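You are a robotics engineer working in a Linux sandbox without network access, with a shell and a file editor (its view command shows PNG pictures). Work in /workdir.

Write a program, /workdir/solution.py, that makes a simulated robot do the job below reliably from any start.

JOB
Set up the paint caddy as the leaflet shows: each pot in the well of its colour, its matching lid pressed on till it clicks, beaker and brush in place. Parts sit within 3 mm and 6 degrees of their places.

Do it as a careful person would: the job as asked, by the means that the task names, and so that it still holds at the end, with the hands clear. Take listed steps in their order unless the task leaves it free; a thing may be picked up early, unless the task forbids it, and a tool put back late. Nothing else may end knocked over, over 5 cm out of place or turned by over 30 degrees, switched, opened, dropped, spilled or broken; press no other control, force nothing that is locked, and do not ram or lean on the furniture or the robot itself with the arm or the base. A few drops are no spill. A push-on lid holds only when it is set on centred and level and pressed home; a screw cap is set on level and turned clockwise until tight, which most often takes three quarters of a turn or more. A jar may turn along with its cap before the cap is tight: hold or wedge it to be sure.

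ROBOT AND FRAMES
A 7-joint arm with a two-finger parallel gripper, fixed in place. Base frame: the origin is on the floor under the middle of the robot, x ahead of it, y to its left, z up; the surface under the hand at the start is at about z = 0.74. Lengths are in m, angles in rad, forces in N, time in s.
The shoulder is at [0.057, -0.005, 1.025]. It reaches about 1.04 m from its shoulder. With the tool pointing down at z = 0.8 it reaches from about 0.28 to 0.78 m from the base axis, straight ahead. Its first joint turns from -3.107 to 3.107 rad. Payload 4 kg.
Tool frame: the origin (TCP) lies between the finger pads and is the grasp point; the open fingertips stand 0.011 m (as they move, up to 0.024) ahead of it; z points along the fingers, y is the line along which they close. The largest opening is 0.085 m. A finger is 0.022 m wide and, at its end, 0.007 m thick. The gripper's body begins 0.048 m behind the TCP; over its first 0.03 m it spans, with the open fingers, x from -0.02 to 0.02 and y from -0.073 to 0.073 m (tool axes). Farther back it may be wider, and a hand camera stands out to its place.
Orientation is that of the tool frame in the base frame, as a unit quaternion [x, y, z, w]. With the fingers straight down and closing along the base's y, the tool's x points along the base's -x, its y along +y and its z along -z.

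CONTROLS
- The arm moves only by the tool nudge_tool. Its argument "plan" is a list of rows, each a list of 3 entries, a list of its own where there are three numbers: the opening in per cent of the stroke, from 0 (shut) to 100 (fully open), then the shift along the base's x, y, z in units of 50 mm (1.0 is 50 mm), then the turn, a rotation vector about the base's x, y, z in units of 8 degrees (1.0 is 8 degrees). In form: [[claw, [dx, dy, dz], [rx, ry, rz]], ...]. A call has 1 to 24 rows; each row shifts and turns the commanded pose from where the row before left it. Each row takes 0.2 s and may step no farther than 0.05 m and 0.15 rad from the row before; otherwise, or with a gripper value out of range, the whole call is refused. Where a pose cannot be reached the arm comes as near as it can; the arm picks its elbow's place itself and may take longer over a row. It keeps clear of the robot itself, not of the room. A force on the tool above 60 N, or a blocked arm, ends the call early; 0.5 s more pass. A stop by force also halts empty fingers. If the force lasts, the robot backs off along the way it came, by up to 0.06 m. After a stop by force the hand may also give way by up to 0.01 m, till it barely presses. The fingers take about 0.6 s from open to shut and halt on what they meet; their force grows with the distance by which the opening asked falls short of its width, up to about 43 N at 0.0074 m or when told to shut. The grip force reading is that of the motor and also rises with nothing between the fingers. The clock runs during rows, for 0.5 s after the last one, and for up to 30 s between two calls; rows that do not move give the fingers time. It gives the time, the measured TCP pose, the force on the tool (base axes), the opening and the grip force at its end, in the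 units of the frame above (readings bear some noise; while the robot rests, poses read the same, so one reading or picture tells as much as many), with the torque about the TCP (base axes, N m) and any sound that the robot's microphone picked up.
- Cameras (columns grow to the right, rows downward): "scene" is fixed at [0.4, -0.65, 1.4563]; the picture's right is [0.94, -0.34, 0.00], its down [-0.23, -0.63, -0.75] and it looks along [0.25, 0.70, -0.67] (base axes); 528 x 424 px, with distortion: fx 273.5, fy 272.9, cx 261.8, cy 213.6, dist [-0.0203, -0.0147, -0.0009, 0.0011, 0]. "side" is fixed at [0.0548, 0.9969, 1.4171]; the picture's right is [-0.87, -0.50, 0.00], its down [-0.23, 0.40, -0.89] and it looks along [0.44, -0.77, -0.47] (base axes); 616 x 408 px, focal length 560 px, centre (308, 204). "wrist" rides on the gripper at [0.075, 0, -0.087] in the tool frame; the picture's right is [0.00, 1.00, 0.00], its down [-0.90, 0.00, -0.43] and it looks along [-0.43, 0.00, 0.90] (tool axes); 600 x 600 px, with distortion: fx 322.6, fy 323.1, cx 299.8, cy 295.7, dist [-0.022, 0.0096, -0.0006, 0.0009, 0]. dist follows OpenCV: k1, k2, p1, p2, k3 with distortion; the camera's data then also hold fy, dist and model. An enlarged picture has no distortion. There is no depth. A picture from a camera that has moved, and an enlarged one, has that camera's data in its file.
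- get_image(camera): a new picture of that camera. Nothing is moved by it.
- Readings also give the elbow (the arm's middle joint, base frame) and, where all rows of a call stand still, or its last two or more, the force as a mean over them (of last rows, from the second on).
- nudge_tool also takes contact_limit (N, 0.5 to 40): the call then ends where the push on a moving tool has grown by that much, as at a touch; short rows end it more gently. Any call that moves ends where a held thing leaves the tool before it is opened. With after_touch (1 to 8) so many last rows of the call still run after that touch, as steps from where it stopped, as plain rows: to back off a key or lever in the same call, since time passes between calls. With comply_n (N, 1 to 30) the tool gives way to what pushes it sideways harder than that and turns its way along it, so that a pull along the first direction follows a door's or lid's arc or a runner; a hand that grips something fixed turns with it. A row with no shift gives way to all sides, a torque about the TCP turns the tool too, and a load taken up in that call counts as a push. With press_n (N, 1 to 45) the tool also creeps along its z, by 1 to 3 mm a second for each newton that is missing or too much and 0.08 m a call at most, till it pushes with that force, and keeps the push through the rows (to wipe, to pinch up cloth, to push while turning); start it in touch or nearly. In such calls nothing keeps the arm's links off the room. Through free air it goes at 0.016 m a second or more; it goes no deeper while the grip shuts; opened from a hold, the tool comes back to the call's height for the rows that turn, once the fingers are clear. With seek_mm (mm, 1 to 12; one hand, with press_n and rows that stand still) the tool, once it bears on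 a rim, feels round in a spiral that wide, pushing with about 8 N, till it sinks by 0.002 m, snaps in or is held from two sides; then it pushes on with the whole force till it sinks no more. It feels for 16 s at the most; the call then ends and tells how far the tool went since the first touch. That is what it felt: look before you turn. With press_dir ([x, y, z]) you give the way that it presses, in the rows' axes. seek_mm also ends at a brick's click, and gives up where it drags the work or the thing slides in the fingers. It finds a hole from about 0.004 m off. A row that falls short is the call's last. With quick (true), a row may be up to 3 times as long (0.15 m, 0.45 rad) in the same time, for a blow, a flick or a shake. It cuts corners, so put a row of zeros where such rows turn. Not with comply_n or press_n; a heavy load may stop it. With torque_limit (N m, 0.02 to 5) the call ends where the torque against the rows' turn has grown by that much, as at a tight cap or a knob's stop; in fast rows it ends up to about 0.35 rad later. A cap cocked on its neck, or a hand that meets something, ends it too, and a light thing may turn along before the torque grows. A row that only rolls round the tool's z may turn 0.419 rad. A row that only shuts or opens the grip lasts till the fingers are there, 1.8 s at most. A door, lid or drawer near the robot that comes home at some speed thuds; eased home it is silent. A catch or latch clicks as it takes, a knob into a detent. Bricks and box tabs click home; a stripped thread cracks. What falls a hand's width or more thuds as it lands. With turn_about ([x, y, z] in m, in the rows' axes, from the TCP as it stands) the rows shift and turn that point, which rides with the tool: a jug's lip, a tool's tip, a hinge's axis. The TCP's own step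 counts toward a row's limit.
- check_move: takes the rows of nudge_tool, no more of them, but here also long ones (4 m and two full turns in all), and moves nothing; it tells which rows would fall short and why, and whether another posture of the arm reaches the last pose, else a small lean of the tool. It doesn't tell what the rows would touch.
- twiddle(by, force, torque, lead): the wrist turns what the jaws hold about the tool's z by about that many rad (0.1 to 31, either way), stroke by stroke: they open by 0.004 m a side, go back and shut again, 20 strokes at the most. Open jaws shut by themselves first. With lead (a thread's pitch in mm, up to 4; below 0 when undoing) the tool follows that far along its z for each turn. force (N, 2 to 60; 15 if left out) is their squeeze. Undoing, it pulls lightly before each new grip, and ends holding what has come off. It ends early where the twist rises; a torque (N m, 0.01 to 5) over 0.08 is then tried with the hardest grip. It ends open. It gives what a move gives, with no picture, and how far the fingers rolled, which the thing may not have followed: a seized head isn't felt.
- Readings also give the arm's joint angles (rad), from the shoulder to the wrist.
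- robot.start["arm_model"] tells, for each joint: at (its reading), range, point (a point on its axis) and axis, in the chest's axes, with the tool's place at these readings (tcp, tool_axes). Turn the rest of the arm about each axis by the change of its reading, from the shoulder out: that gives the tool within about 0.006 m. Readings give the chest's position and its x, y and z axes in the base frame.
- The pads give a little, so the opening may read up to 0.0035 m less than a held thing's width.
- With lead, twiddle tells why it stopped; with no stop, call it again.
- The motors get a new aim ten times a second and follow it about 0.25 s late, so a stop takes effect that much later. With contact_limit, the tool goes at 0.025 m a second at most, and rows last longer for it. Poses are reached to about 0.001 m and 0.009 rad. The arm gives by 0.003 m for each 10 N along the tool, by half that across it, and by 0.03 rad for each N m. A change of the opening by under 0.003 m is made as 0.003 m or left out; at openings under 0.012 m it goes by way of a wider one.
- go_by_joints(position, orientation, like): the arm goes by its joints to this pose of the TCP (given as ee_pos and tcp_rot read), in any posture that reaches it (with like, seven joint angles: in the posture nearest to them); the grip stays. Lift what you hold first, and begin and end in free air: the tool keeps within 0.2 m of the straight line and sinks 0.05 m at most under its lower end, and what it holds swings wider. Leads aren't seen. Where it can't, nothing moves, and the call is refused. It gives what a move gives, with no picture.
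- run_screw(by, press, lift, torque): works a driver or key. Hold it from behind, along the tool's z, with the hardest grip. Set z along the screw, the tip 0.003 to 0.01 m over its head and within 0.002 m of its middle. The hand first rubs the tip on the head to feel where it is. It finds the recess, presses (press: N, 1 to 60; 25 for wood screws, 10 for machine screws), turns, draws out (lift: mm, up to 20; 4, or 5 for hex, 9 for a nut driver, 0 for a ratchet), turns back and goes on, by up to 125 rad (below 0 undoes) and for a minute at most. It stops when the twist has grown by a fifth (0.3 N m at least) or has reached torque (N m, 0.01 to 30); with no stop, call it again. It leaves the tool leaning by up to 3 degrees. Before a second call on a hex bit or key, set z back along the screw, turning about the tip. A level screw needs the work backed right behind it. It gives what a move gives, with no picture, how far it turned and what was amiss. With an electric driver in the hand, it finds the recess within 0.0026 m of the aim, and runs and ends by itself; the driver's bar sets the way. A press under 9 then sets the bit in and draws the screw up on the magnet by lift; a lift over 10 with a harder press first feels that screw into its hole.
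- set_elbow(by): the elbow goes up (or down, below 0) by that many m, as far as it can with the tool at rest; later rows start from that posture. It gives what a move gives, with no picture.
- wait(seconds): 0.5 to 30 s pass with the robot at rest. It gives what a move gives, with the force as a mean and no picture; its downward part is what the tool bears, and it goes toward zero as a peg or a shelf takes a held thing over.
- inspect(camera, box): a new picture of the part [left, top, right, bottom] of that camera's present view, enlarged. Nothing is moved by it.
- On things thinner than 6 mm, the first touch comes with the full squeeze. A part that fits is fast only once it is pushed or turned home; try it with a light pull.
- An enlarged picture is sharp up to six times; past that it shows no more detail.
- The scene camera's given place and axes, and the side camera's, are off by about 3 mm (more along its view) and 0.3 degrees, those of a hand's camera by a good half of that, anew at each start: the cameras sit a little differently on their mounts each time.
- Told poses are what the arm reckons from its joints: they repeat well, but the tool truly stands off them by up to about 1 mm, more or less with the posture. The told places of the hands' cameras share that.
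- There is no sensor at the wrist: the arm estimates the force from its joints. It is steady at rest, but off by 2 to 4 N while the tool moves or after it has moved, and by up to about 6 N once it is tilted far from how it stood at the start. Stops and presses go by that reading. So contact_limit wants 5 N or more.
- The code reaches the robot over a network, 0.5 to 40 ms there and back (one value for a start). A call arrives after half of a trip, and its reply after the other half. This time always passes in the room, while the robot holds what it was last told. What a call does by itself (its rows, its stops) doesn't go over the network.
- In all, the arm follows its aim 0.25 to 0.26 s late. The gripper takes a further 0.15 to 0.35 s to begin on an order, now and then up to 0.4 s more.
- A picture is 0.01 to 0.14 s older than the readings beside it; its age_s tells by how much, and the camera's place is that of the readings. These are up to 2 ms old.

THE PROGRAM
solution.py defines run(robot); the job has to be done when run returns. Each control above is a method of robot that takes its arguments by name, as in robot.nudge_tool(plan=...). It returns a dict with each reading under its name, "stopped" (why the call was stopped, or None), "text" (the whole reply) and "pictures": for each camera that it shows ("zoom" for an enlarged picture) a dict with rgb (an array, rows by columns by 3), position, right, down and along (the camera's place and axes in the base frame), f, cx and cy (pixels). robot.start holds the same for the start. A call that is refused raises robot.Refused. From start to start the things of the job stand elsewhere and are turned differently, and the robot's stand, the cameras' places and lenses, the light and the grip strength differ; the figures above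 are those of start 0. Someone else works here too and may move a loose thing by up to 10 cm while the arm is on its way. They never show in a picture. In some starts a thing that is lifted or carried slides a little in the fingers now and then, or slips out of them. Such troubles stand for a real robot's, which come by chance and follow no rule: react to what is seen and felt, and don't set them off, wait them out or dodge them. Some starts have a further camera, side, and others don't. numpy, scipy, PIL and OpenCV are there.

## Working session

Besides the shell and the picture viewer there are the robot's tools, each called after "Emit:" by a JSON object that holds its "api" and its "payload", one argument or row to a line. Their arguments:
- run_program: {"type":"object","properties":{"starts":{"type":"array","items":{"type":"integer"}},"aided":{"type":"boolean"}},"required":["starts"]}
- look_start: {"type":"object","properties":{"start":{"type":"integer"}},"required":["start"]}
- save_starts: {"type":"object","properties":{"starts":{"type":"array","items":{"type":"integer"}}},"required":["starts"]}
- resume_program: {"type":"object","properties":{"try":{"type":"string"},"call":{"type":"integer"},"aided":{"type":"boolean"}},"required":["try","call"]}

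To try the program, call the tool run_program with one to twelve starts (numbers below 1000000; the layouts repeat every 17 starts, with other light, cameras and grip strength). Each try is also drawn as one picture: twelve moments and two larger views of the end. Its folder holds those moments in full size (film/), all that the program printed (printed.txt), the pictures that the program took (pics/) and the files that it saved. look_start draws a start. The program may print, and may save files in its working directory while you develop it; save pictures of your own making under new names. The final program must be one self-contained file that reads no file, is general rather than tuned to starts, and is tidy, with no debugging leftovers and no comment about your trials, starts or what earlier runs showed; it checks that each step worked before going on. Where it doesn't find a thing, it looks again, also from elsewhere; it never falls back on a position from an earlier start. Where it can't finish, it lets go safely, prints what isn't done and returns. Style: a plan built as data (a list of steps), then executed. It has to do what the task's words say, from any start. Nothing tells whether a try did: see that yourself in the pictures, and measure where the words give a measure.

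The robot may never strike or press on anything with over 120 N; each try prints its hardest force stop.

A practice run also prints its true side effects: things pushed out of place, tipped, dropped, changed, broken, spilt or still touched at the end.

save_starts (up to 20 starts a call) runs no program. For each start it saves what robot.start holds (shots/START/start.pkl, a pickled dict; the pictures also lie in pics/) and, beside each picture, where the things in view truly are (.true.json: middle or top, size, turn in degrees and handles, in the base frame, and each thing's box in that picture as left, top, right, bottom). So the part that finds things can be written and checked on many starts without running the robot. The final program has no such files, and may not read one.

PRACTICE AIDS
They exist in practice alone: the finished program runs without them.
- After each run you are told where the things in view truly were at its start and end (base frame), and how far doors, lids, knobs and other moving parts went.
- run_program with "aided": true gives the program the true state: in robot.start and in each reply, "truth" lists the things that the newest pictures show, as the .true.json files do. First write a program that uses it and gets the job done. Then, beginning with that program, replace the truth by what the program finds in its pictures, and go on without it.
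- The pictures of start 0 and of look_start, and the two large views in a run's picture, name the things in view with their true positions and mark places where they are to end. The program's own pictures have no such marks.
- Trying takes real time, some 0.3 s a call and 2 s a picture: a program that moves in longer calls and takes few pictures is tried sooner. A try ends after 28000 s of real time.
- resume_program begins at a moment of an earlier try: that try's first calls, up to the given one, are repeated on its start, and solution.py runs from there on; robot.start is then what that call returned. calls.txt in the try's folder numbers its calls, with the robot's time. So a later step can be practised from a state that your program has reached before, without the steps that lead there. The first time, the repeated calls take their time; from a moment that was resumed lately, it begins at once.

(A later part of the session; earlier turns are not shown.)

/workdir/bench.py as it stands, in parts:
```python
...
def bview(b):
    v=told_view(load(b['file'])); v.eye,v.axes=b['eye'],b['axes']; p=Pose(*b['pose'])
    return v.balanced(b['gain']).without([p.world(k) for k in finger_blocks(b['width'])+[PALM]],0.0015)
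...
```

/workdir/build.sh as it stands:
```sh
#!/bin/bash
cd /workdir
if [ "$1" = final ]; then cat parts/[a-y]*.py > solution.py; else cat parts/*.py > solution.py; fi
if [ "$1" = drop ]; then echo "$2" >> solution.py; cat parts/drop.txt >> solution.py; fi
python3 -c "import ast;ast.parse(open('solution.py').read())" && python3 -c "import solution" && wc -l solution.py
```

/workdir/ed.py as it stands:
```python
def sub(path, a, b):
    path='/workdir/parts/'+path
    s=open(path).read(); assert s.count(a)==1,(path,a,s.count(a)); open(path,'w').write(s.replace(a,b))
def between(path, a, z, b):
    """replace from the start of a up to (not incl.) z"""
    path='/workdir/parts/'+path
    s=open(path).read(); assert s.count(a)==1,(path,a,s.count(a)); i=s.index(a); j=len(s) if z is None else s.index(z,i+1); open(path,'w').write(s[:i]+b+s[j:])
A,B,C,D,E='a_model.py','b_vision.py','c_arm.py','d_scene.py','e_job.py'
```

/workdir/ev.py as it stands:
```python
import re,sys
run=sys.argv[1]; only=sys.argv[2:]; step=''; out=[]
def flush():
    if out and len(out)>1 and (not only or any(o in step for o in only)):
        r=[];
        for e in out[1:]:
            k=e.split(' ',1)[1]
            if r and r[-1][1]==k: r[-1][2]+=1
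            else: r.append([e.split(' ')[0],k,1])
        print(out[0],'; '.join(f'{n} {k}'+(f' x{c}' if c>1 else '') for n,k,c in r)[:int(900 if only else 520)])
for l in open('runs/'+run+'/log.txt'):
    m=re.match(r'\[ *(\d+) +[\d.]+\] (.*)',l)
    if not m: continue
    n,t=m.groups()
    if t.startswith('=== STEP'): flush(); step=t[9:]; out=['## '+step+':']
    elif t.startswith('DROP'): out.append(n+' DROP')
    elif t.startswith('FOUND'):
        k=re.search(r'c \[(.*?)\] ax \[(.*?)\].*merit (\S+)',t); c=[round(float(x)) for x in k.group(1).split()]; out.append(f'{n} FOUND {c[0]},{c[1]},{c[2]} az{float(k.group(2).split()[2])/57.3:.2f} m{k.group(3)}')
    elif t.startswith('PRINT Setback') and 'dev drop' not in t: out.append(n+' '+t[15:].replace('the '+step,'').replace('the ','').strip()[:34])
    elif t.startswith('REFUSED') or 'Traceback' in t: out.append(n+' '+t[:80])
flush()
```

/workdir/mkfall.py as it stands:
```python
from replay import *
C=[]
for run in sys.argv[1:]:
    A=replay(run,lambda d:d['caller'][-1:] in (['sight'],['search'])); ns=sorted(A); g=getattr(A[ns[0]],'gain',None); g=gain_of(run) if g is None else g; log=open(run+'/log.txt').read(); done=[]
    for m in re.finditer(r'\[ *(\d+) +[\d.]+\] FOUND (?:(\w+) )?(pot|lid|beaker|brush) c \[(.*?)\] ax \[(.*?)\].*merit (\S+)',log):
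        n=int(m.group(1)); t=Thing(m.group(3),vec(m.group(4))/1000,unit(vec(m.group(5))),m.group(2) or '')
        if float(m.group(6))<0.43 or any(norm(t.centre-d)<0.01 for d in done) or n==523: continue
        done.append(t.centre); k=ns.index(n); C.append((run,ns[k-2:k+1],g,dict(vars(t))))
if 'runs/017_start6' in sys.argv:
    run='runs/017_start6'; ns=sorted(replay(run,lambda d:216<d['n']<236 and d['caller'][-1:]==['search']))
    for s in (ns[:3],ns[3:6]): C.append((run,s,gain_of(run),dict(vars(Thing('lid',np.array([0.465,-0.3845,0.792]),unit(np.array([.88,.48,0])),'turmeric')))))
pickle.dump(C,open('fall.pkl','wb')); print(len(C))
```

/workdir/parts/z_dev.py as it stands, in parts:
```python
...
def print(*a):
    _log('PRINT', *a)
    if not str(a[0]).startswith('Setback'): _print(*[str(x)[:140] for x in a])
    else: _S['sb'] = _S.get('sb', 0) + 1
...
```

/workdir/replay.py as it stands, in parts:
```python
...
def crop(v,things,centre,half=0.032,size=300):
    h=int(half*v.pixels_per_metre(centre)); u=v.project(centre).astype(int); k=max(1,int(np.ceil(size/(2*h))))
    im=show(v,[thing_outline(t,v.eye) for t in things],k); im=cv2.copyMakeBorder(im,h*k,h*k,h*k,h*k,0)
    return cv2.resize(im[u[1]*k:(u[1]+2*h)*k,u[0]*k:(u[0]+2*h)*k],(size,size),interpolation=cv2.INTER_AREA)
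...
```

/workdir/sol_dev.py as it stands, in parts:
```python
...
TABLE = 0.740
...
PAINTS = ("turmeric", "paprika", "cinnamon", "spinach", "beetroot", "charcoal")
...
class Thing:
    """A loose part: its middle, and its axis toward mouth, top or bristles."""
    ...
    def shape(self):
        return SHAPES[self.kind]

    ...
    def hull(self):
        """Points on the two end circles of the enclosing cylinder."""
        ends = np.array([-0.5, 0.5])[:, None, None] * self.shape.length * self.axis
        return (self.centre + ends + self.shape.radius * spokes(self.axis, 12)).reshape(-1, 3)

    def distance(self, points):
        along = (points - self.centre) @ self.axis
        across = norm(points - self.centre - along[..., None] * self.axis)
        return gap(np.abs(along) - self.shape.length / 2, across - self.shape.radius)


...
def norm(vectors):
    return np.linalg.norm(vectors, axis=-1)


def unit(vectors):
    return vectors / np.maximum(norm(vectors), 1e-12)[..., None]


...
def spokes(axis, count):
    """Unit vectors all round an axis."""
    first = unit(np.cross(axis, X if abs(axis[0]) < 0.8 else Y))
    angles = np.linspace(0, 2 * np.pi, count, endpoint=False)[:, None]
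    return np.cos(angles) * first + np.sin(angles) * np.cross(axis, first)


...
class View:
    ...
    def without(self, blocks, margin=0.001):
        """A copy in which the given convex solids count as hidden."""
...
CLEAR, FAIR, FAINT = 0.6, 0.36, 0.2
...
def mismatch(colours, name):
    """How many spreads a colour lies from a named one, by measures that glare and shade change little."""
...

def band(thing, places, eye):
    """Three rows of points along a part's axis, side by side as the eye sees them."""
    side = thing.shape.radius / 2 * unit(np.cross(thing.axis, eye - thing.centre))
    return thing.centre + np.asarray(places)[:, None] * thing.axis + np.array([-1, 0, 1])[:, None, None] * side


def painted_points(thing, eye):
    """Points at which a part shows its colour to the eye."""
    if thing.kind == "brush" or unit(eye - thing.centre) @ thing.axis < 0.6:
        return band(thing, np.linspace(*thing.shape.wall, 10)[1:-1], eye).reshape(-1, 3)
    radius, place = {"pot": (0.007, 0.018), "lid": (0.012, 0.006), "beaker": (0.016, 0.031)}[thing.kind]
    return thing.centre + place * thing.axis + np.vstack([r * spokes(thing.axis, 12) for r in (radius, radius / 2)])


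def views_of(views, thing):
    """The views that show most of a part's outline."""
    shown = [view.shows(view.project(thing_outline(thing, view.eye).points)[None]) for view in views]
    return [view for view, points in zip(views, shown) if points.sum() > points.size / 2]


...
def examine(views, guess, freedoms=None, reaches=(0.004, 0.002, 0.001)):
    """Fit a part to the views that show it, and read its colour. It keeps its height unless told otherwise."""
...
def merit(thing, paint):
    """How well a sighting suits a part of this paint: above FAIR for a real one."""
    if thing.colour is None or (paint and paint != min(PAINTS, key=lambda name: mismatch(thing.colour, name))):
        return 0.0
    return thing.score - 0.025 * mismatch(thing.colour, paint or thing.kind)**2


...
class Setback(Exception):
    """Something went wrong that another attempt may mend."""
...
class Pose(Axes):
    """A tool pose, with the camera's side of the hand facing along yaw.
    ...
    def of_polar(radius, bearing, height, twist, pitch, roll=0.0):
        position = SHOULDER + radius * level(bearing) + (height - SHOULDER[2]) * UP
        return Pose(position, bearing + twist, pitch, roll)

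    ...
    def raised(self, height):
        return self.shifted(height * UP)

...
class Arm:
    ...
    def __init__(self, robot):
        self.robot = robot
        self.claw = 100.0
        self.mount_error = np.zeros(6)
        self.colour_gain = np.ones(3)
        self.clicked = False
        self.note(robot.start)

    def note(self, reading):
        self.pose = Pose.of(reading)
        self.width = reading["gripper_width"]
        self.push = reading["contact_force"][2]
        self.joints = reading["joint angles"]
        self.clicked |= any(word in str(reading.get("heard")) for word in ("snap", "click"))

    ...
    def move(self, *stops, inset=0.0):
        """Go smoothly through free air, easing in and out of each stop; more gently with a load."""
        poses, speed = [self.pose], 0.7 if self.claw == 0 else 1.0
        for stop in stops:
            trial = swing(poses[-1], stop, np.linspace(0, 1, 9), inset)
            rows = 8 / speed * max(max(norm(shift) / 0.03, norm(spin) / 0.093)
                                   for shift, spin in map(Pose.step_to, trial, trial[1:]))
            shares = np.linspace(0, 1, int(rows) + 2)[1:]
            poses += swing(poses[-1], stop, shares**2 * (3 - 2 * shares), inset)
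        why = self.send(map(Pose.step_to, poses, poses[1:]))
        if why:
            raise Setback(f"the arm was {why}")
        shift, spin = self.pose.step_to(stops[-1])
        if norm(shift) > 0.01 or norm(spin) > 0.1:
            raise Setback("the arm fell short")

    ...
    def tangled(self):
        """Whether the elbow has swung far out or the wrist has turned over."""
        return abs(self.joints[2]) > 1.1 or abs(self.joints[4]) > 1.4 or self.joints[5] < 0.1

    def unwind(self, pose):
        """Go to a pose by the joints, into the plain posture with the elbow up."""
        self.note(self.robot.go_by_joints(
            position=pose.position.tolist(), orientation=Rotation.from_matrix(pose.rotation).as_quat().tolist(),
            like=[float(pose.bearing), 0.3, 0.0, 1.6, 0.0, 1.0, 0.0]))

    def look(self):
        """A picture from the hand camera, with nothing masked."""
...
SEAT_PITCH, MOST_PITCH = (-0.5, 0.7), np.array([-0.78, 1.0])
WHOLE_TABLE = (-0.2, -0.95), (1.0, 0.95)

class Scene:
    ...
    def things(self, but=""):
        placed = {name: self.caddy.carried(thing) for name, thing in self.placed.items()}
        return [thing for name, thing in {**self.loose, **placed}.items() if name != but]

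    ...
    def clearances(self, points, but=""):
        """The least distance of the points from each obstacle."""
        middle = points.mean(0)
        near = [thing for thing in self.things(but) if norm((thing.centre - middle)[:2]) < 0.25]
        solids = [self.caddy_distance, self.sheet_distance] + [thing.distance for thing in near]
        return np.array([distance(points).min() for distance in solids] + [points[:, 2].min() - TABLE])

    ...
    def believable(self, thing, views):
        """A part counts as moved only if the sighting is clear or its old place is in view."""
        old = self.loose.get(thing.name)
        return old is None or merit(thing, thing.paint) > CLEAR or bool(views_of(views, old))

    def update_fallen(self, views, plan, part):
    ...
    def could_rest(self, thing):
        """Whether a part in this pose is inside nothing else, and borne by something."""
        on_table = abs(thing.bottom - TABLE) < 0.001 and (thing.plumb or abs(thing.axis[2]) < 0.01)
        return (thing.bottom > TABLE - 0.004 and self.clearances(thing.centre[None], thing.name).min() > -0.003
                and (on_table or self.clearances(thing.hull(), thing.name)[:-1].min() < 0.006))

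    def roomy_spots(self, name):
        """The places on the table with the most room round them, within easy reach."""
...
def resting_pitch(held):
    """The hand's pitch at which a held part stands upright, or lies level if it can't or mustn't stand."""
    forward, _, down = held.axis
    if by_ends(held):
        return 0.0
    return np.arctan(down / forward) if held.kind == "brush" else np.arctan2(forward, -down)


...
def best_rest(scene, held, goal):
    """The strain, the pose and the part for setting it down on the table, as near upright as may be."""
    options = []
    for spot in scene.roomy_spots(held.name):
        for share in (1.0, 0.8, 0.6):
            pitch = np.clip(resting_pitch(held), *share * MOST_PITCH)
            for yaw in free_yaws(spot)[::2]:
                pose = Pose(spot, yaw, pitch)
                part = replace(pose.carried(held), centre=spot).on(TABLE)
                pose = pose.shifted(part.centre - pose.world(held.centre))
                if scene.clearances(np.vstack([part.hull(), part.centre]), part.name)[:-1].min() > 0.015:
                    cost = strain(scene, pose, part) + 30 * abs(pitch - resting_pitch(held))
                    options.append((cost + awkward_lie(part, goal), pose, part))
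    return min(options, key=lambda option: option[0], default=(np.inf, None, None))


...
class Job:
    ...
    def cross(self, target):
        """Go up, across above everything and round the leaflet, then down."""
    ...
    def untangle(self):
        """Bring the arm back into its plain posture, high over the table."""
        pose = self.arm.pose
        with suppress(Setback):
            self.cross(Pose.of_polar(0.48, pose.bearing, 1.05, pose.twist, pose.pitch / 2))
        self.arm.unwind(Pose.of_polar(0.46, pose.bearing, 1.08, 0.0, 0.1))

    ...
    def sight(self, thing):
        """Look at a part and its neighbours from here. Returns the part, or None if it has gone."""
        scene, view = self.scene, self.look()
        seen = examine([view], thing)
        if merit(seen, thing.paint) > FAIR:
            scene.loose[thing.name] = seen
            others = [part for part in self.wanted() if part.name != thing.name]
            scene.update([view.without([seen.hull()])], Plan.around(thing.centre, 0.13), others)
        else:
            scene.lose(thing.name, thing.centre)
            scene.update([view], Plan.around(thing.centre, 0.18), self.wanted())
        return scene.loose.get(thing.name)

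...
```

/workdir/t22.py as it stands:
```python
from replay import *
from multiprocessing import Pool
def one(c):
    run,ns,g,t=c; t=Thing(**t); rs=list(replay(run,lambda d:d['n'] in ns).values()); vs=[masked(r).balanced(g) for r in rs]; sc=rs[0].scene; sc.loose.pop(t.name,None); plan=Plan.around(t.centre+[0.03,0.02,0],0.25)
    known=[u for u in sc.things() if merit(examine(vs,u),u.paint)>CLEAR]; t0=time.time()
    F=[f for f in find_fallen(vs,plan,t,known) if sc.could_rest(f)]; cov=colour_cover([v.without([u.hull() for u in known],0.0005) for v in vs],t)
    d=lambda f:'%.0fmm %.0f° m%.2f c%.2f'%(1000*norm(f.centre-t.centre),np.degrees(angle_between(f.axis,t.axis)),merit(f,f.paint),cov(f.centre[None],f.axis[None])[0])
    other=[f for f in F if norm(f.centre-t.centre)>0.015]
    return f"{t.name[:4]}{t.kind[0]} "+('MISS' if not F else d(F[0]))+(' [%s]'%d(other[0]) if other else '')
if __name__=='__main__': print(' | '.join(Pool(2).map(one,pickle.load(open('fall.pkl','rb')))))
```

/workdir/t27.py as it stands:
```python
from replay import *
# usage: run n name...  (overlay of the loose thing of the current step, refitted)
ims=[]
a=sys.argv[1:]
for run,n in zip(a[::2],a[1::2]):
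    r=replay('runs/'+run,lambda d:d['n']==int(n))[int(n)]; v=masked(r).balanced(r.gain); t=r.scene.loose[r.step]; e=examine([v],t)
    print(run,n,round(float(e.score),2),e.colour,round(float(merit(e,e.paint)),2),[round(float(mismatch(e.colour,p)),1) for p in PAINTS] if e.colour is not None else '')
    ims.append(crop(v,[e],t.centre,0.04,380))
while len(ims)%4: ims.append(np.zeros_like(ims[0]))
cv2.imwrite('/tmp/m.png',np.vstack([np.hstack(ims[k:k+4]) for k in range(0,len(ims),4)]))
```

```bash
cd /workdir && cat > /tmp/e18.py <<'EOF'
from ed import *
between(B, "def band(", "def views_of(", '''def band(thing, places, eye):
    """Three rows of points along a part's wall, side by side as the eye sees them."""
    across = np.cross(thing.axis, unit(eye - thing.centre))
    near = np.cross(across, thing.axis) / max(norm(across), 0.5)
    rows = thing.shape.radius * (0.85 * near + np.array([-0.5, 0, 0.5])[:, None] * unit(across))
    return thing.centre + np.asarray(places)[:, None] * thing.axis + rows[:, None]


def painted_points(thing, eye):
    """Points at which a part shows its colour to the eye: on its top or inside if light falls there."""
    lit = thing.kind == "lid" or thing.axis[2] > 0.7
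    if thing.kind == "brush" or unit(eye - thing.centre) @ thing.axis < (0.6 if lit else 0.9):
        return band(thing, np.linspace(*thing.shape.wall, 10)[1:-1], eye).reshape(-1, 3)
    radius, place = {"pot": (0.007, 0.018), "lid": (0.012, 0.006), "beaker": (0.016, 0.031)}[thing.kind]
    return thing.centre + place * thing.axis + np.vstack([r * spokes(thing.axis, 12) for r in (radius, radius / 2)])


''')
sub(D, '''        """A part counts as moved only if the sighting is clear or its old place is in view."""
        old = self.loose.get(thing.name)
        return old is None or merit(thing, thing.paint) > CLEAR or bool(views_of(views, old))
''', '''        """A sighting that isn't clear counts only if no other part is known there, and its old place is in view."""
        old = self.loose.get(thing.name)
        taken = any(other.distance(thing.centre) < 0 for other in self.things(but=thing.name))
        return merit(thing, thing.paint) > CLEAR or not taken and (old is None or bool(views_of(views, old)))
''')
sub(D, '''        return (thing.bottom > TABLE - 0.004 and self.clearances(thing.centre[None], thing.name).min() > -0.003
                and (on_table or self.clearances(thing.hull(), thing.name)[:-1].min() < 0.006))
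''', '''        core = thing.centre + np.array([[-1], [0], [1]]) * (thing.shape.length / 2 - 0.006) * thing.axis
        inside = [other.distance(core).min() for other in self.things(but=thing.name)]
        return (thing.bottom > TABLE - 0.004 and min([*self.clearances(core[1:2], thing.name), *inside]) > -0.003
                and (on_table or self.clearances(thing.hull(), thing.name)[:-1].min() < 0.006))
''')
sub(D, '''    """The strain, the pose and the part for setting it down on the table, as near upright as may be."""
    options = []
    for spot in scene.roomy_spots(held.name):
        for share in (1.0, 0.8, 0.6):
            pitch = np.clip(resting_pitch(held), *share * MOST_PITCH)
''', '''    """The strain, the pose and the part for setting it down on the table, upright or else on its side."""
    options, wanted = [], resting_pitch(held)
    if abs(wanted - np.clip(wanted, *MOST_PITCH)) > 1.0:
        wanted -= np.sign(wanted) * ON_ITS_SIDE
    for spot in scene.roomy_spots(held.name):
        for share in (1.0, 0.8, 0.6):
            pitch = np.clip(wanted, *share * MOST_PITCH)
''')
sub(D, "30 * abs(pitch - resting_pitch(held))", "30 * abs(pitch - wanted)")
sub(D, "WHOLE_TABLE = ", "ON_ITS_SIDE = np.radians(92)\nWHOLE_TABLE = ")
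sub(C, '''        self.clicked = False
        self.note(robot.start)''', '''        self.clicked = False
        self.stuck = False
        self.note(robot.start)''')
sub(C, '''            raise Setback("the arm fell short")''', '''            self.stuck = True
            raise Setback("the arm fell short")''')
sub(C, '''        """Whether the elbow has swung far out or the wrist has turned over."""
        return abs(self.joints[2]) > 1.1 or abs(self.joints[4]) > 1.4 or self.joints[5] < 0.1
''', '''        """Whether a move fell short, the elbow has swung far out or the wrist has turned over."""
        return self.stuck or abs(self.joints[2]) > 1.1 or abs(self.joints[4]) > 1.4 or self.joints[5] < 0.1
''')
sub(C, '''1.6, 0.0, 1.0, 0.0]))
''', '''1.6, 0.0, 1.0, 0.0]))
        self.stuck = False
''')
sub(E, '''        with suppress(Setback):
            self.cross(Pose.of_polar(0.48, pose.bearing, 1.05, pose.twist, pose.pitch / 2))
''', '''        for stop in (pose.raised(0.05), Pose.of_polar(0.48, pose.bearing, 1.05, pose.twist, pose.pitch / 2)):
            with suppress(Setback):
                self.cross(stop)
''')
sub(E, '''        seen = examine([view], thing)
        if merit(seen, thing.paint) > FAIR:''', '''        nearer = [other for other in scene.things(but=thing.name)
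                  if norm(other.centre - view.eye) < norm(thing.centre - view.eye)]
        seen = examine([view.without([other.hull() for other in nearer])], thing)
        if merit(seen, thing.paint) > FAIR:''')
EOF
PYTHONPATH=. python3 /tmp/e18.py && ./build.sh && sed -i 's/t=r.scene.loose\[r.step\]; e=examine(\[v\],t)/t=r.scene.loose[r.step]; v=v.without([o.hull() for o in r.scene.things(but=t.name) if norm(o.centre-v.eye)<norm(t.centre-v.eye)]); e=examine([v],t)/' t27.py && export OMP_NUM_THREADS=1; python3 t27.py 021_start36 111 021_start36 113 021_start49 58 021_start49 60; cat bench.py | head -30
```

```text
1931 solution.py
021_start36 111 0.0 [154.9228 112.1824  89.4928] -0.01 [3.1, 5.1, 0.6, 10.6, 8.4, 7.6]
021_start36 113 0.0 [50.9139 40.3043 35.175 ] -0.11 [3.7, 2.9, 2.1, 4.0, 3.5, 2.9]
021_start49 58 0.8 [208.1281 116.9665 112.9742] 0.75 [4.0, 1.4, 7.6, 15.2, 11.1, 10.9]
021_start49 60 0.82 [212.9062 135.3238 135.5194] 0.65 [4.7, 2.6, 8.0, 14.5, 10.5, 10.3]
from replay import *
import sol_dev
B=pickle.load(open('bench.pkl','rb'))
def bview(b):
    v=told_view(load(b['file'])); v.eye,v.axes=b['eye'],b['axes']; p=Pose(*b['pose'])
    return v.balanced(b['gain']).without([p.world(k) for k in finger_blocks(b['width'])+[PALM]],0.0015)
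if __name__=='__main__':
    rng=np.random.default_rng(0); out={}
    for b in B:
        v=bview(b); t=Thing(**b['thing']); offs=[0.012*level(a) for a in rng.uniform(0,6.3)+np.array([0,2.1,4.2])]
        for g in (0,):
            o=out.setdefault((t.kind,g),([],[],[]))
            s=examine([v],replace(t,centre=t.centre+offs[0]/8)); o[0].append(merit(s,t.paint)); o[2].append(1000*norm(s.centre-t.centre))
            for d in offs:
                w=examine([v],replace(t,centre=t.centre+d))
                if norm(w.centre-t.centre)>0.003: o[1].append(merit(w,t.paint))
    for k,(a,w,e) in sorted(out.items()): print(k,len(a),'true',np.percentile(a,[0,1,5,50]).round(2),'wrong',len(w),np.percentile(w,[50,90,99,100]).round(2),'err',np.percentile(e,[50,90,100]).round(1))
```

```bash
cd /workdir && cat > /tmp/e19.py <<'EOF'
from ed import *
sub(E, '''        nearer = [other for other in scene.things(but=thing.name)
                  if norm(other.centre - view.eye) < norm(thing.centre - view.eye)]
        seen = examine([view.without([other.hull() for other in nearer])], thing)
''', '''        in_front = [other.hull() for other in scene.things(but=thing.name)
                    if norm(other.centre - view.eye) < norm(thing.centre - view.eye)]
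        seen = max((examine([view.without(hidden)], thing) for hidden in ([], in_front)),
                   key=lambda sighting: merit(sighting, thing.paint))
''')
EOF
PYTHONPATH=. python3 /tmp/e19.py && ./build.sh && sed -i 's/ v=v.without(\[o.hull.*\]); e=examine/ e=examine/' t27.py && export OMP_NUM_THREADS=1; python3 t27.py 021_start36 111 021_start36 113; python3 bench.py; python3 mkfall.py runs/017_start0 runs/017_start6 runs/021_start36 runs/021_start43 runs/021_start46 runs/021_start49; python3 t22.py
```

```text
1932 solution.py
021_start36 111 0.47 [145.6964 106.787   85.8295] 0.47 [3.1, 4.9, 0.4, 9.9, 7.9, 7.1]
021_start36 113 0.43 [157.899  123.8464 104.9611] 0.4 [3.7, 5.6, 1.0, 10.0, 8.0, 7.1]
('beaker', 0) 39 true [0.7  0.73 0.82 0.88] wrong 117 [0.09 0.17 0.24 0.24] err [0.2 0.6 0.8]
('brush', 0) 24 true [0.73 0.73 0.74 0.78] wrong 50 [-0.35 -0.02  0.56  0.56] err [0.8 1.  1.2]
('lid', 0) 290 true [0.42 0.45 0.55 0.78] wrong 870 [0.08 0.19 0.38 0.43] err [0.3 1.2 2.3]
('pot', 0) 295 true [-0.13  0.68  0.75  0.82] wrong 885 [0.06 0.15 0.21 0.27] err [0.2 0.8 2.4]
71
turmp 0mm 0° m0.71 c0.39 [304mm 123° m0.33 c0.33] | turmp 0mm 0° m0.76 c0.47 | paprp 0mm 0° m0.68 c0.56 | cinnp 1mm 179° m0.49 c0.47 | spinp 0mm 0° m0.61 c0.46 | beetp MISS | turml 0mm 0° m0.62 c0.63 | paprl 1mm 174° m0.72 c0.64 | cinnl 0mm 0° m0.69 c0.43 | charl 0mm 1° m0.62 c0.54 | beakb 0mm 0° m0.63 c0.56 | brusb 0mm 0° m0.70 c0.61 | spinp 0mm 0° m0.67 c0.57 | spinp 0mm 0° m0.74 c0.36 | beetp MISS | spinl 0mm 0° m0.66 c0.63 | turmp 0mm 0° m0.64 c0.42 | turmp 0mm 0° m0.75 c0.48 | paprp 0mm 0° m0.87 c0.39 | cinnl 0mm 0° m0.66 c0.49 | beetl 0mm 0° m0.68 c0.64 | charl 1mm 4° m0.70 c0.67 | beakb 0mm 0° m0.68 c0.56 | brusb 0mm 0° m0.73 c0.55 | spinl MISS | spinl 1mm 180° m0.82 c0.58 | turmp 0mm 0°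 m0.67 c0.30 | cinnp 0mm 0° m0.68 c0.44 [206mm 130° m0.47 c0.27] | charp 0mm 0° m0.65 c0.47 | turml 0mm 0° m0.78 c0.54 | turml 0mm 0° m0.88 c0.59 | turml 0mm 0° m0.82 c0.58 | spinl 0mm 0° m0.83 c0.67 | spinl 3mm 174° m0.67 c0.60 | spinl 1mm 0° m0.64 c0.68 | beakb 0mm 0° m0.92 c0.58 | brusb 0mm 0° m0.60 c0.46 [40mm 180° m0.53 c0.33] | turmp 0mm 0° m0.74 c0.41 | beetp 2mm 14° m0.51 c0.31 | charp 0mm 0° m0.82 c0.37 | turml 0mm 0° m0.90 c0.51 | turml 0mm 0° m0.67 c0.52 | turml 0mm 0° m0.73 c0.57 | turml 0mm 0° m0.55 c0.48 | turml 0mm 0° m0.65 c0.61 | turmp 0mm 0° m0.70 c0.47 | cinnp 0mm 0° m0.64 c0.50 | beetp 0mm 0° m0.42 c0.40 | beetp 0mm 1° m0.45 c0.59 | beetp 0mm 0° m0.73 c0.34 | spinl 0mm 0° m0.79 c0.63 | spinl 0mm 0° m0.85 c0.65 | spinl 0mm 0° m0.85 c0.63 | spinl 1mm 180° m0.60 c0.66 | spinl 0mm 0° m0.66 c0.65 | charl 0mm 0° m0.92 c0.63 | beakb 0mm 0° m0.52 c0.35 | beakb 0mm 0° m0.80 c0.47 | brusb 0mm 0° m0.69 c0.46 | paprp 0mm 0° m0.66 c0.54 [234mm 90° m0.40 c0.21] | cinnp 0mm 0° m0.60 c0.35 | beetp 0mm 0° m0.82 c0.34 | cinnl 0mm 0° m0.65 c0.41 [135mm 9° m0.44 c0.24] | charl 0mm 0° m0.94 c0.53 | beakb 0mm 0° m0.85 c0.41 | brusb 0mm 0° m0.81 c0.56 | paprl 0mm 0° m0.88 c0.62 | paprl 0mm 0° m0.60 c0.64 | paprl 0mm 0° m0.73 c0.64 | turml 1mm 179° m0.51 c0.41 | turml 2mm 0° m0.52 c0.42
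```

```bash
cd /workdir && cat > t28.py <<'EOF'
from bench import *
ims=[]
for b in B:
    t=Thing(**b['thing'])
    v=bview(b); s=examine([v],t); m=merit(s,t.paint)
    if m<0.5: print(b['file'],t.name,round(float(s.score),2),s.colour,round(float(m),2),[round(float(mismatch(s.colour,p)),1) for p in PAINTS]); ims.append(crop(v,[s],t.centre,0.04,200))
cv2.imwrite('/tmp/m.png',np.hstack(ims[:8]))
EOF
export OMP_NUM_THREADS=1; python3 t28.py
```

```text
runs/009_start4/pics/048_wrist.png turmeric pot 0.1 [133.5204 109.2553  80.3186] -0.12 [3.0, 7.8, 3.8, 8.5, 7.4, 6.5]
```

View /tmp/m.png

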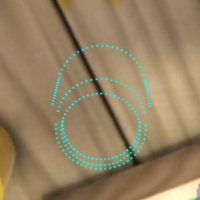

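```bash
cd /workdir && ./build.sh drop "SEED=3; TILT=0.6; CHANCE=dict(pot=0.45,lid=0.5,beaker=0.7,brush=0.8)" && cp -r parts v/parts_022
```

```text
1959 solution.py
```

Emit:
{"api": "run_program", "payload": {
  "starts": [53,60,44,48]
}}

```text
start 53: the program ran to its end; ended at 1017 s after 643 calls; force stops 0; side effects: none; picture: runs/022_start53/film.png
truly, at the start (base frame, m): paint caddy middle [0.434, -0.489, 0.764], turned 54.0 degrees; turmeric paint pot middle [0.633, -0.378, 0.763], turned 64.0 degrees; paprika paint pot middle [0.348, -0.356, 0.763], turned -21.0 degrees; cinnamon paint pot middle [0.643, -0.162, 0.763], turned -57.0 degrees; spinach paint pot middle [0.447, -0.157, 0.763], turned 130.0 degrees; beetroot paint pot middle [0.531, -0.129, 0.763], turned 46.0 degrees; charcoal paint pot middle [0.586, -0.231, 0.763], turned 31.0 degrees; water beaker middle [0.266, -0.423, 0.771], turned -38.0 degrees; chubby paintbrush middle [0.786, -0.11, 0.747], turned -147.0 degrees; turmeric pot lid middle [0.395, -0.301, 0.747], turned 120.0 degrees; paprika pot lid middle [0.292, -0.661, 0.747], turned -1.0 degrees; cinnamon pot lid middle [0.329, -0.729, 0.747], turned 72.0 degrees; spinach pot lid middle [0.081, -0.435, 0.747], turned -132.0 degrees; beetroot pot lid middle [0.075, -0.626, 0.747], turned 172.0 degrees; charcoal pot lid middle [0.194, -0.392, 0.747], turned 8.0 degrees
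truly, at the end (base frame, m): paint caddy middle [0.434, -0.49, 0.764], turned 54.0 degrees; turmeric paint pot middle [0.335, -0.541, 0.777], turned 47.0 degrees; paprika paint pot middle [0.373, -0.489, 0.777], turned -57.0 degrees; cinnamon paint pot middle [0.412, -0.436, 0.777], turned -121.0 degrees; spinach paint pot middle [0.388, -0.58, 0.777], turned 68.0 degrees; beetroot paint pot middle [0.427, -0.528, 0.777], turned -25.0 degrees; charcoal paint pot middle [0.464, -0.476, 0.777], turned -25.0 degrees; water beaker middle [0.54, -0.06, 0.765], turned -154.0 degrees; chubby paintbrush middle [0.786, -0.11, 0.747], turned -147.0 degrees; turmeric pot lid middle [0.335, -0.541, 0.798], turned 84.0 degrees; paprika pot lid middle [0.373, -0.489, 0.798], turned -15.0 degrees; cinnamon pot lid middle [0.412, -0.436, 0.798], turned 76.0 degrees; spinach pot lid middle [0.541, -0.665, 0.747], turned -123.0 degrees; beetroot pot lid middle [0.427, -0.528, 0.798], turned 174.0 degrees; charcoal pot lid middle [0.554, -0.171, 0.747], turned -54.0 degrees
Not done: spinach lid, charcoal lid, beaker, brush
setbacks 35 calls 643 robot time 1017 real 1202

start 60: the program ran to its end; ended at 1233 s after 753 calls; force stops 0; side effects: none; picture: runs/022_start60/film.png
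truly, at the start (base frame, m): paint caddy middle [0.565, 0.1, 0.764], turned -90.0 degrees; turmeric paint pot middle [0.571, 0.293, 0.763], turned 54.0 degrees; paprika paint pot middle [0.437, 0.224, 0.763], turned 10.0 degrees; cinnamon paint pot middle [0.666, 0.532, 0.763], turned -64.0 degrees; spinach paint pot middle [0.731, 0.119, 0.763], turned 39.0 degrees; beetroot paint pot middle [0.388, 0.43, 0.763], turned -94.0 degrees; charcoal paint pot middle [0.69, 0.204, 0.763], turned 176.0 degrees; water beaker middle [0.43, -0.081, 0.771], turned -174.0 degrees; chubby paintbrush middle [0.426, 0.324, 0.747], turned 148.0 degrees; turmeric pot lid middle [0.448, -0.203, 0.747], turned -103.0 degrees; paprika pot lid middle [0.621, -0.086, 0.747], turned 70.0 degrees; cinnamon pot lid middle [0.509, -0.324, 0.747], turned -111.0 degrees; spinach pot lid middle [0.714, -0.136, 0.747], turned -178.0 degrees; beetroot pot lid middle [0.359, 0.09, 0.747], turned -147.0 degrees; charcoal pot lid middle [0.51, -0.109, 0.747], turned 67.0 degrees
truly, at the end (base frame, m): paint caddy middle [0.565, 0.1, 0.764], turned -90.0 degrees; turmeric paint pot middle [0.615, 0.198, 0.777], turned 40.0 degrees; paprika paint pot middle [0.614, 0.136, 0.777], turned 6.0 degrees; cinnamon paint pot middle [0.615, 0.071, 0.777], turned -7.0 degrees; spinach paint pot middle [0.549, 0.199, 0.777], turned 87.0 degrees; beetroot paint pot middle [0.55, 0.135, 0.777], turned 94.0 degrees; charcoal paint pot middle [0.549, 0.071, 0.777], turned -173.0 degrees; water beaker middle [0.583, 0.005, 0.785], turned -163.0 degrees; chubby paintbrush middle [0.492, 0.103, 0.787], turned -92.0 degrees; turmeric pot lid middle [0.615, 0.198, 0.798], turned -26.0 degrees; paprika pot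 lid middle [0.614, 0.136, 0.798], turned 168.0 degrees; cinnamon pot lid middle [0.66, -0.282, 0.747], turned -123.0 degrees; spinach pot lid middle [0.58, 0.162, 0.779], turned 122.0 degrees; beetroot pot lid middle [0.55, 0.135, 0.798], turned -119.0 degrees; charcoal pot lid middle [0.507, 0.041, 0.779], turned 53.0 degrees; leaflet middle [0.886, 0.059, 0.873], turned -94.0 degrees
Not done: cinnamon lid, spinach lid, charcoal lid, brush
setbacks 60 calls 753 robot time 1233 real 1455

start 44: the program ran to its end; ended at 1320 s after 823 calls; force stops 0; side effects: none; picture: runs/022_start44/film.png
truly, at the start (base frame, m): paint caddy middle [0.614, 0.019, 0.764], turned -90.0 degrees; turmeric paint pot middle [0.614, 0.366, 0.763], turned -174.0 degrees; paprika paint pot middle [0.769, 0.048, 0.763], turned 90.0 degrees; cinnamon paint pot middle [0.775, 0.132, 0.763], turned 58.0 degrees; spinach paint pot middle [0.537, 0.245, 0.763], turned -163.0 degrees; beetroot paint pot middle [0.638, 0.212, 0.763], turned 6.0 degrees; charcoal paint pot middle [0.73, 0.381, 0.763], turned -50.0 degrees; water beaker middle [0.761, -0.048, 0.771], turned 163.0 degrees; chubby paintbrush middle [0.587, 0.48, 0.747], turned 159.0 degrees; turmeric pot lid middle [0.629, -0.302, 0.747], turned 145.0 degrees; paprika pot lid middle [0.726, -0.398, 0.747], turned 140.0 degrees; cinnamon pot lid middle [0.512, -0.404, 0.747], turned -61.0 degrees; spinach pot lid middle [0.435, 0.036, 0.747], turned 171.0 degrees; beetroot pot lid middle [0.443, -0.159, 0.747], turned 157.0 degrees; charcoal pot lid middle [0.693, -0.228, 0.747], turned -115.0 degrees
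truly, at the end (base frame, m): paint caddy middle [0.614, 0.019, 0.764], turned -90.0 degrees; turmeric paint pot middle [0.665, 0.118, 0.777], turned -27.0 degrees; paprika paint pot middle [0.717, 0.041, 0.763], turned 121.0 degrees; cinnamon paint pot middle [0.663, -0.011, 0.777], turned 40.0 degrees; spinach paint pot middle [0.598, 0.118, 0.777], turned -178.0 degrees; beetroot paint pot middle [0.598, 0.055, 0.777], turned 38.0 degrees; charcoal paint pot middle [0.597, -0.011, 0.777], turned -31.0 degrees; water beaker middle [0.631, -0.076, 0.785], turned -116.0 degrees; chubby paintbrush middle [0.542, 0.018, 0.784], turned -90.0 degrees; turmeric pot lid middle [0.665, 0.118, 0.798], turned -102.0 degrees; paprika pot lid middle [0.726, -0.398, 0.747], turned 140.0 degrees; cinnamon pot lid middle [0.663, -0.011, 0.798], turned -11.0 degrees; spinach pot lid middle [0.598, 0.118, 0.798], turned -152.0 degrees; beetroot pot lid middle [0.598, 0.055, 0.798], turned -129.0 degrees; charcoal pot lid middle [0.597, -0.011, 0.798], turned 13.0 degrees; leaflet middle [0.93, -0.061, 0.873], turned -92.0 degrees
Not done: paprika pot, turmeric lid, paprika lid
setbacks 27 calls 823 robot time 1320 real 1560

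start 48: the program ran to its end; ended at 746 s after 528 calls; force stops 0; side effects: none; picture: runs/022_start48/film.png
truly, at the start (base frame, m): paint caddy middle [0.565, -0.05, 0.764], turned -90.0 degrees; turmeric paint pot middle [0.701, 0.029, 0.763], turned -107.0 degrees; paprika paint pot middle [0.694, -0.112, 0.763], turned -91.0 degrees; cinnamon paint pot middle [0.61, 0.157, 0.763], turned 22.0 degrees; spinach paint pot middle [0.618, 0.243, 0.763], turned -147.0 degrees; beetroot paint pot middle [0.724, 0.184, 0.763], turned 176.0 degrees; charcoal paint pot middle [0.678, 0.397, 0.763], turned -118.0 degrees; water beaker middle [0.738, -0.364, 0.771], turned 53.0 degrees; chubby paintbrush middle [0.405, 0.266, 0.747], turned 161.0 degrees; turmeric pot lid middle [0.578, -0.501, 0.747], turned -70.0 degrees; paprika pot lid middle [0.517, -0.433, 0.747], turned -83.0 degrees; cinnamon pot lid middle [0.416, -0.014, 0.747], turned 86.0 degrees; spinach pot lid middle [0.717, -0.177, 0.747], turned -145.0 degrees; beetroot pot lid middle [0.524, -0.348, 0.747], turned -106.0 degrees; charcoal pot lid middle [0.489, -0.251, 0.747], turned 37.0 degrees; leaflet middle [0.892, 0.022, 0.873], turned -83.0 degrees
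truly, at the end (base frame, m): paint caddy middle [0.565, -0.05, 0.764], turned -90.0 degrees; turmeric paint pot middle [0.616, 0.049, 0.777], turned -102.0 degrees; paprika paint pot middle [0.615, -0.015, 0.777], turned 18.0 degrees; cinnamon paint pot middle [0.616, -0.078, 0.777], turned -47.0 degrees; spinach paint pot middle [0.549, 0.049, 0.777], turned -155.0 degrees; beetroot paint pot middle [0.549, -0.015, 0.777], turned -163.0 degrees; charcoal paint pot middle [0.541, 0.403, 0.759], turned -73.0 degrees; water beaker middle [0.738, -0.364, 0.771], turned 53.0 degrees; chubby paintbrush middle [0.405, 0.266, 0.747], turned 161.0 degrees; turmeric pot lid middle [0.578, -0.501, 0.747], turned -70.0 degrees; paprika pot lid middle [0.517, -0.433, 0.747], turned -83.0 degrees; cinnamon pot lid middle [0.416, -0.014, 0.747], turned 86.0 degrees; spinach pot lid middle [0.717, -0.177, 0.747], turned -145.0 degrees; beetroot pot lid middle [0.524, -0.348, 0.747], turned -106.0 degrees; charcoal pot lid middle [0.489, -0.251, 0.747], turned 37.0 degrees
Not done: charcoal pot, turmeric lid, paprika lid, cinnamon lid, spinach lid, beetroot lid, charcoal lid, beaker, brush
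setbacks 69 calls 528 robot time 746 real 801
```

```bash
cd /workdir && for s in 48 53 60 44; do echo "#### $s untangles $(grep -c UNTANGLE runs/022_start$s/log.txt)"; python3 ev.py 022_start$s | cut -c1-420; done
```

```text
#### 48 untangles 68
## paprika pot: 47 DROP; 64 FOUND 619,-16,784 az-0.47 m0.59; 88 needs another grip; 99 FOUND 523,340,763 az1.00 m0.83
## spinach pot: 144 DROP; 157 FOUND 544,45,787 az0.43 m0.66
## beetroot pot: 188 DROP; 198 FOUND 707,164,763 az1.00 m0.79
## charcoal pot: 224 DROP; 279 FOUND -47,-352,763 az-1.00 m0.39; 283 isn't where it was seen; 320 REFUSED go_by_joints it found no way there; nothing moved; 320 it found no way there; nothing mov; 329 FOUND -76,-119,759 az0.00 m0.57; 331 isn't where it was seen; 343 arm fell short; 347 REFUSED go_by_joints it found no way there; nothing moved; 347 it found no way there; nothing mov; 351 REFUSED go_by_joints it found 
## turmeric lid: 358 REFUSED go_by_joints it found no way there; nothing moved; 358 it found no way there; nothing mov; 361 REFUSED go_by_joints it found no way there; nothing moved; 361 it found no way there; nothing mov; 364 REFUSED go_by_joints it found no way there; nothing moved; 364 it found no way there; nothing mov; 367 REFUSED go_by_joints it found no way there; nothing moved; 367 it found no way there; noth
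## paprika lid: 382 REFUSED go_by_joints it found no way there; nothing moved; 382 it found no way there; nothing mov; 385 REFUSED go_by_joints it found no way there; nothing moved; 385 it found no way there; nothing mov; 388 REFUSED go_by_joints it found no way there; nothing moved; 388 it found no way there; nothing mov; 391 REFUSED go_by_joints it found no way there; nothing moved; 391 it found no way there; nothi
## cinnamon lid: 406 REFUSED go_by_joints it found no way there; nothing moved; 406 it found no way there; nothing mov; 409 REFUSED go_by_joints it found no way there; nothing moved; 409 it found no way there; nothing mov; 412 REFUSED go_by_joints it found no way there; nothing moved; 412 it found no way there; nothing mov; 415 REFUSED go_by_joints it found no way there; nothing moved; 415 it found no way there; noth
## spinach lid: 430 REFUSED go_by_joints it found no way there; nothing moved; 430 it found no way there; nothing mov; 433 REFUSED go_by_joints it found no way there; nothing moved; 433 it found no way there; nothing mov; 436 REFUSED go_by_joints it found no way there; nothing moved; 436 it found no way there; nothing mov; 439 REFUSED go_by_joints it found no way there; nothing moved; 439 it found no way there; nothi
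## beetroot lid: 454 REFUSED go_by_joints it found no way there; nothing moved; 454 it found no way there; nothing mov; 457 REFUSED go_by_joints it found no way there; nothing moved; 457 it found no way there; nothing mov; 460 REFUSED go_by_joints it found no way there; nothing moved; 460 it found no way there; nothing mov; 463 REFUSED go_by_joints it found no way there; nothing moved; 463 it found no way there; noth
## beaker: 478 REFUSED go_by_joints it found no way there; nothing moved; 478 it found no way there; nothing mov; 481 REFUSED go_by_joints it found no way there; nothing moved; 481 it found no way there; nothing mov; 484 REFUSED go_by_joints it found no way there; nothing moved; 484 it found no way there; nothing mov; 487 REFUSED go_by_joints it found no way there; nothing moved; 487 it found no way there; nothing mo
## brush: 502 REFUSED go_by_joints it found no way there; nothing moved; 502 it found no way there; nothing mov; 505 REFUSED go_by_joints it found no way there; nothing moved; 505 it found no way there; nothing mov; 508 REFUSED go_by_joints it found no way there; nothing moved; 508 it found no way there; nothing mov; 511 REFUSED go_by_joints it found no way there; nothing moved; 511 it found no way there; nothing mov
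#### 53 untangles 10
## turmeric pot: 29 DROP; 42 FOUND 624,-429,763 az1.00 m0.84
## cinnamon pot: 87 DROP; 100 FOUND 406,-434,787 az0.36 m0.61; 115 doesn't show in fingers x2
## spinach pot: 150 DROP; 164 FOUND 392,-551,795 az1.00 m0.79
## paprika lid: 248 DROP; 258 FOUND 282,-654,747 az1.00 m0.60
## cinnamon lid: 289 DROP; 303 FOUND 414,-489,779 az-1.00 m0.69; 318 needs another grip; 329 FOUND 526,-137,747 az-1.00 m0.56; 343 needs another grip; 351 FOUND 563,-182,760 az0.00 m0.62; 364 needs another grip; 371 FOUND 567,-233,747 az1.00 m0.57
## spinach lid: 402 DROP; 418 FOUND 540,-665,747 az-1.00 m0.93; 418 there is no way to grip x7
## charcoal lid: 451 DROP; 461 FOUND 423,-485,779 az-1.00 m0.66; 467 fingers stopped short of; 475 FOUND 423,-485,779 az-1.00 m0.69; 481 fingers stopped short of; 489 FOUND 423,-486,779 az-1.00 m0.76; 501 needs another grip; 510 FOUND 530,-112,747 az-1.00 m0.70; 525 needs another grip; 537 FOUND 559,-180,760 az0.00 m0.66; 539 isn't where it was seen; 547 FOUND 559,-180,760 az0.00 m0.62; 549 isn't where it was seen; 5
## beaker: 569 DROP; 585 FOUND 271,-485,765 az0.00 m0.53; 595 arm fell short x8
#### 60 untangles 13
## paprika pot: 47 DROP; 60 FOUND 585,170,795 az1.00 m0.79
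## spinach pot: 106 DROP; 119 FOUND 702,136,759 az0.00 m0.62; 131 needs another grip; 139 FOUND 533,443,763 az1.00 m0.76
## beetroot pot: 166 DROP; 225 FOUND 739,494,759 az0.00 m0.51; 239 needs another grip x2
## charcoal pot: 283 DROP
## cinnamon lid: 352 DROP; 365 FOUND 517,-37,757 az-0.39 m0.37; 365 there is no way to grip x7
## spinach lid: 373 DROP; 383 FOUND 581,162,779 az-1.00 m0.84; 385 there is no way to grip x7
## charcoal lid: 415 DROP; 429 FOUND 518,51,779 az-1.00 m0.76; 431 isn't where it was seen; 438 FOUND 518,51,779 az-1.00 m0.80; 440 isn't where it was seen; 447 FOUND 518,51,780 az-1.00 m0.76; 449 isn't where it was seen; 456 FOUND 518,51,779 az-1.00 m0.81; 458 isn't where it was seen; 465 FOUND 518,51,779 az-1.00 m0.81; 467 isn't where it was seen; 474 FOUND 518,51,779 az-1.00 m0.79; 476 isn't where it was seen; 483
## brush: 512 DROP; 522 FOUND 437,327,747 az0.00 m0.66; 540 isn't seen in its place
## charcoal pot: 562 FOUND 554,47,789 az0.05 m0.58; 574 needs another grip; 582 FOUND 376,439,763 az1.00 m0.78; 600 caught on an edge x2
## cinnamon lid: 640 there is no way to grip x8
## spinach lid: 640 there is no way to grip x8
## charcoal lid: 653 FOUND 508,41,779 az-1.00 m0.66; 657 isn't where it was seen; 667 FOUND 508,41,779 az-1.00 m0.60; 670 isn't where it was seen; 677 FOUND 508,41,779 az-1.00 m0.59; 680 isn't where it was seen; 690 FOUND 508,41,779 az-1.00 m0.33; 693 isn't where it was seen; 703 FOUND 508,41,779 az-1.00 m0.60; 706 isn't where it was seen; 716 FOUND 508,41,779 az-1.00 m0.60; 719 isn't where it was seen; 729 FOUND 508
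#### 44 untangles 14
## turmeric pot: 29 DROP; 39 FOUND 691,266,759 az0.00 m0.75; 53 needs another grip
## paprika pot: 84 DROP; 97 FOUND 718,42,762 az-1.00 m0.67; 100 isn't where it was seen; 110 FOUND 718,41,763 az-1.00 m0.50; 113 isn't where it was seen; 123 FOUND 717,42,763 az-1.00 m0.73; 129 fingers stopped short of; 139 FOUND 718,41,763 az-1.00 m0.65; 145 fingers stopped short of; 155 FOUND 719,41,760 az-1.00 m0.63; 158 isn't where it was seen; 169 FOUND 717,41,763 az-1.00 m0.69; 175 fingers stopped short of; 185
## cinnamon pot: 207 DROP; 220 FOUND 860,217,759 az0.00 m0.47; 240 needs another grip; 251 FOUND 466,-286,759 az0.00 m0.56; 265 needs another grip
## charcoal pot: 331 DROP; 341 FOUND 691,272,763 az1.00 m0.78
## turmeric lid: 367 DROP; 383 FOUND 727,-343,747 az-1.00 m0.92; 397 needs another grip; 404 FOUND 478,-277,760 az0.00 m0.54; 417 needs another grip; 424 FOUND 538,-229,747 az1.00 m0.41
## cinnamon lid: 464 arm was stopped in row 8: held thi; 472 FOUND 549,-285,747 az1.00 m0.58
## charcoal lid: 559 DROP; 578 FOUND 786,-205,747 az1.00 m0.71; 594 needs another grip; 601 FOUND 476,-280,760 az0.00 m0.45; 615 needs another grip; 622 FOUND 539,-231,747 az1.00 m0.80
## beaker: 663 DROP; 679 FOUND 801,-60,765 az0.00 m0.46; 693 needs another grip
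## paprika pot: 744 FOUND 718,42,777 az1.00 m0.33; 746 isn't where it was seen; 753 FOUND 716,45,785 az-0.89 m0.35; 755 isn't where it was seen; 762 FOUND 716,44,786 az-0.85 m0.37; 764 isn't where it was seen; 814 can't be found
```

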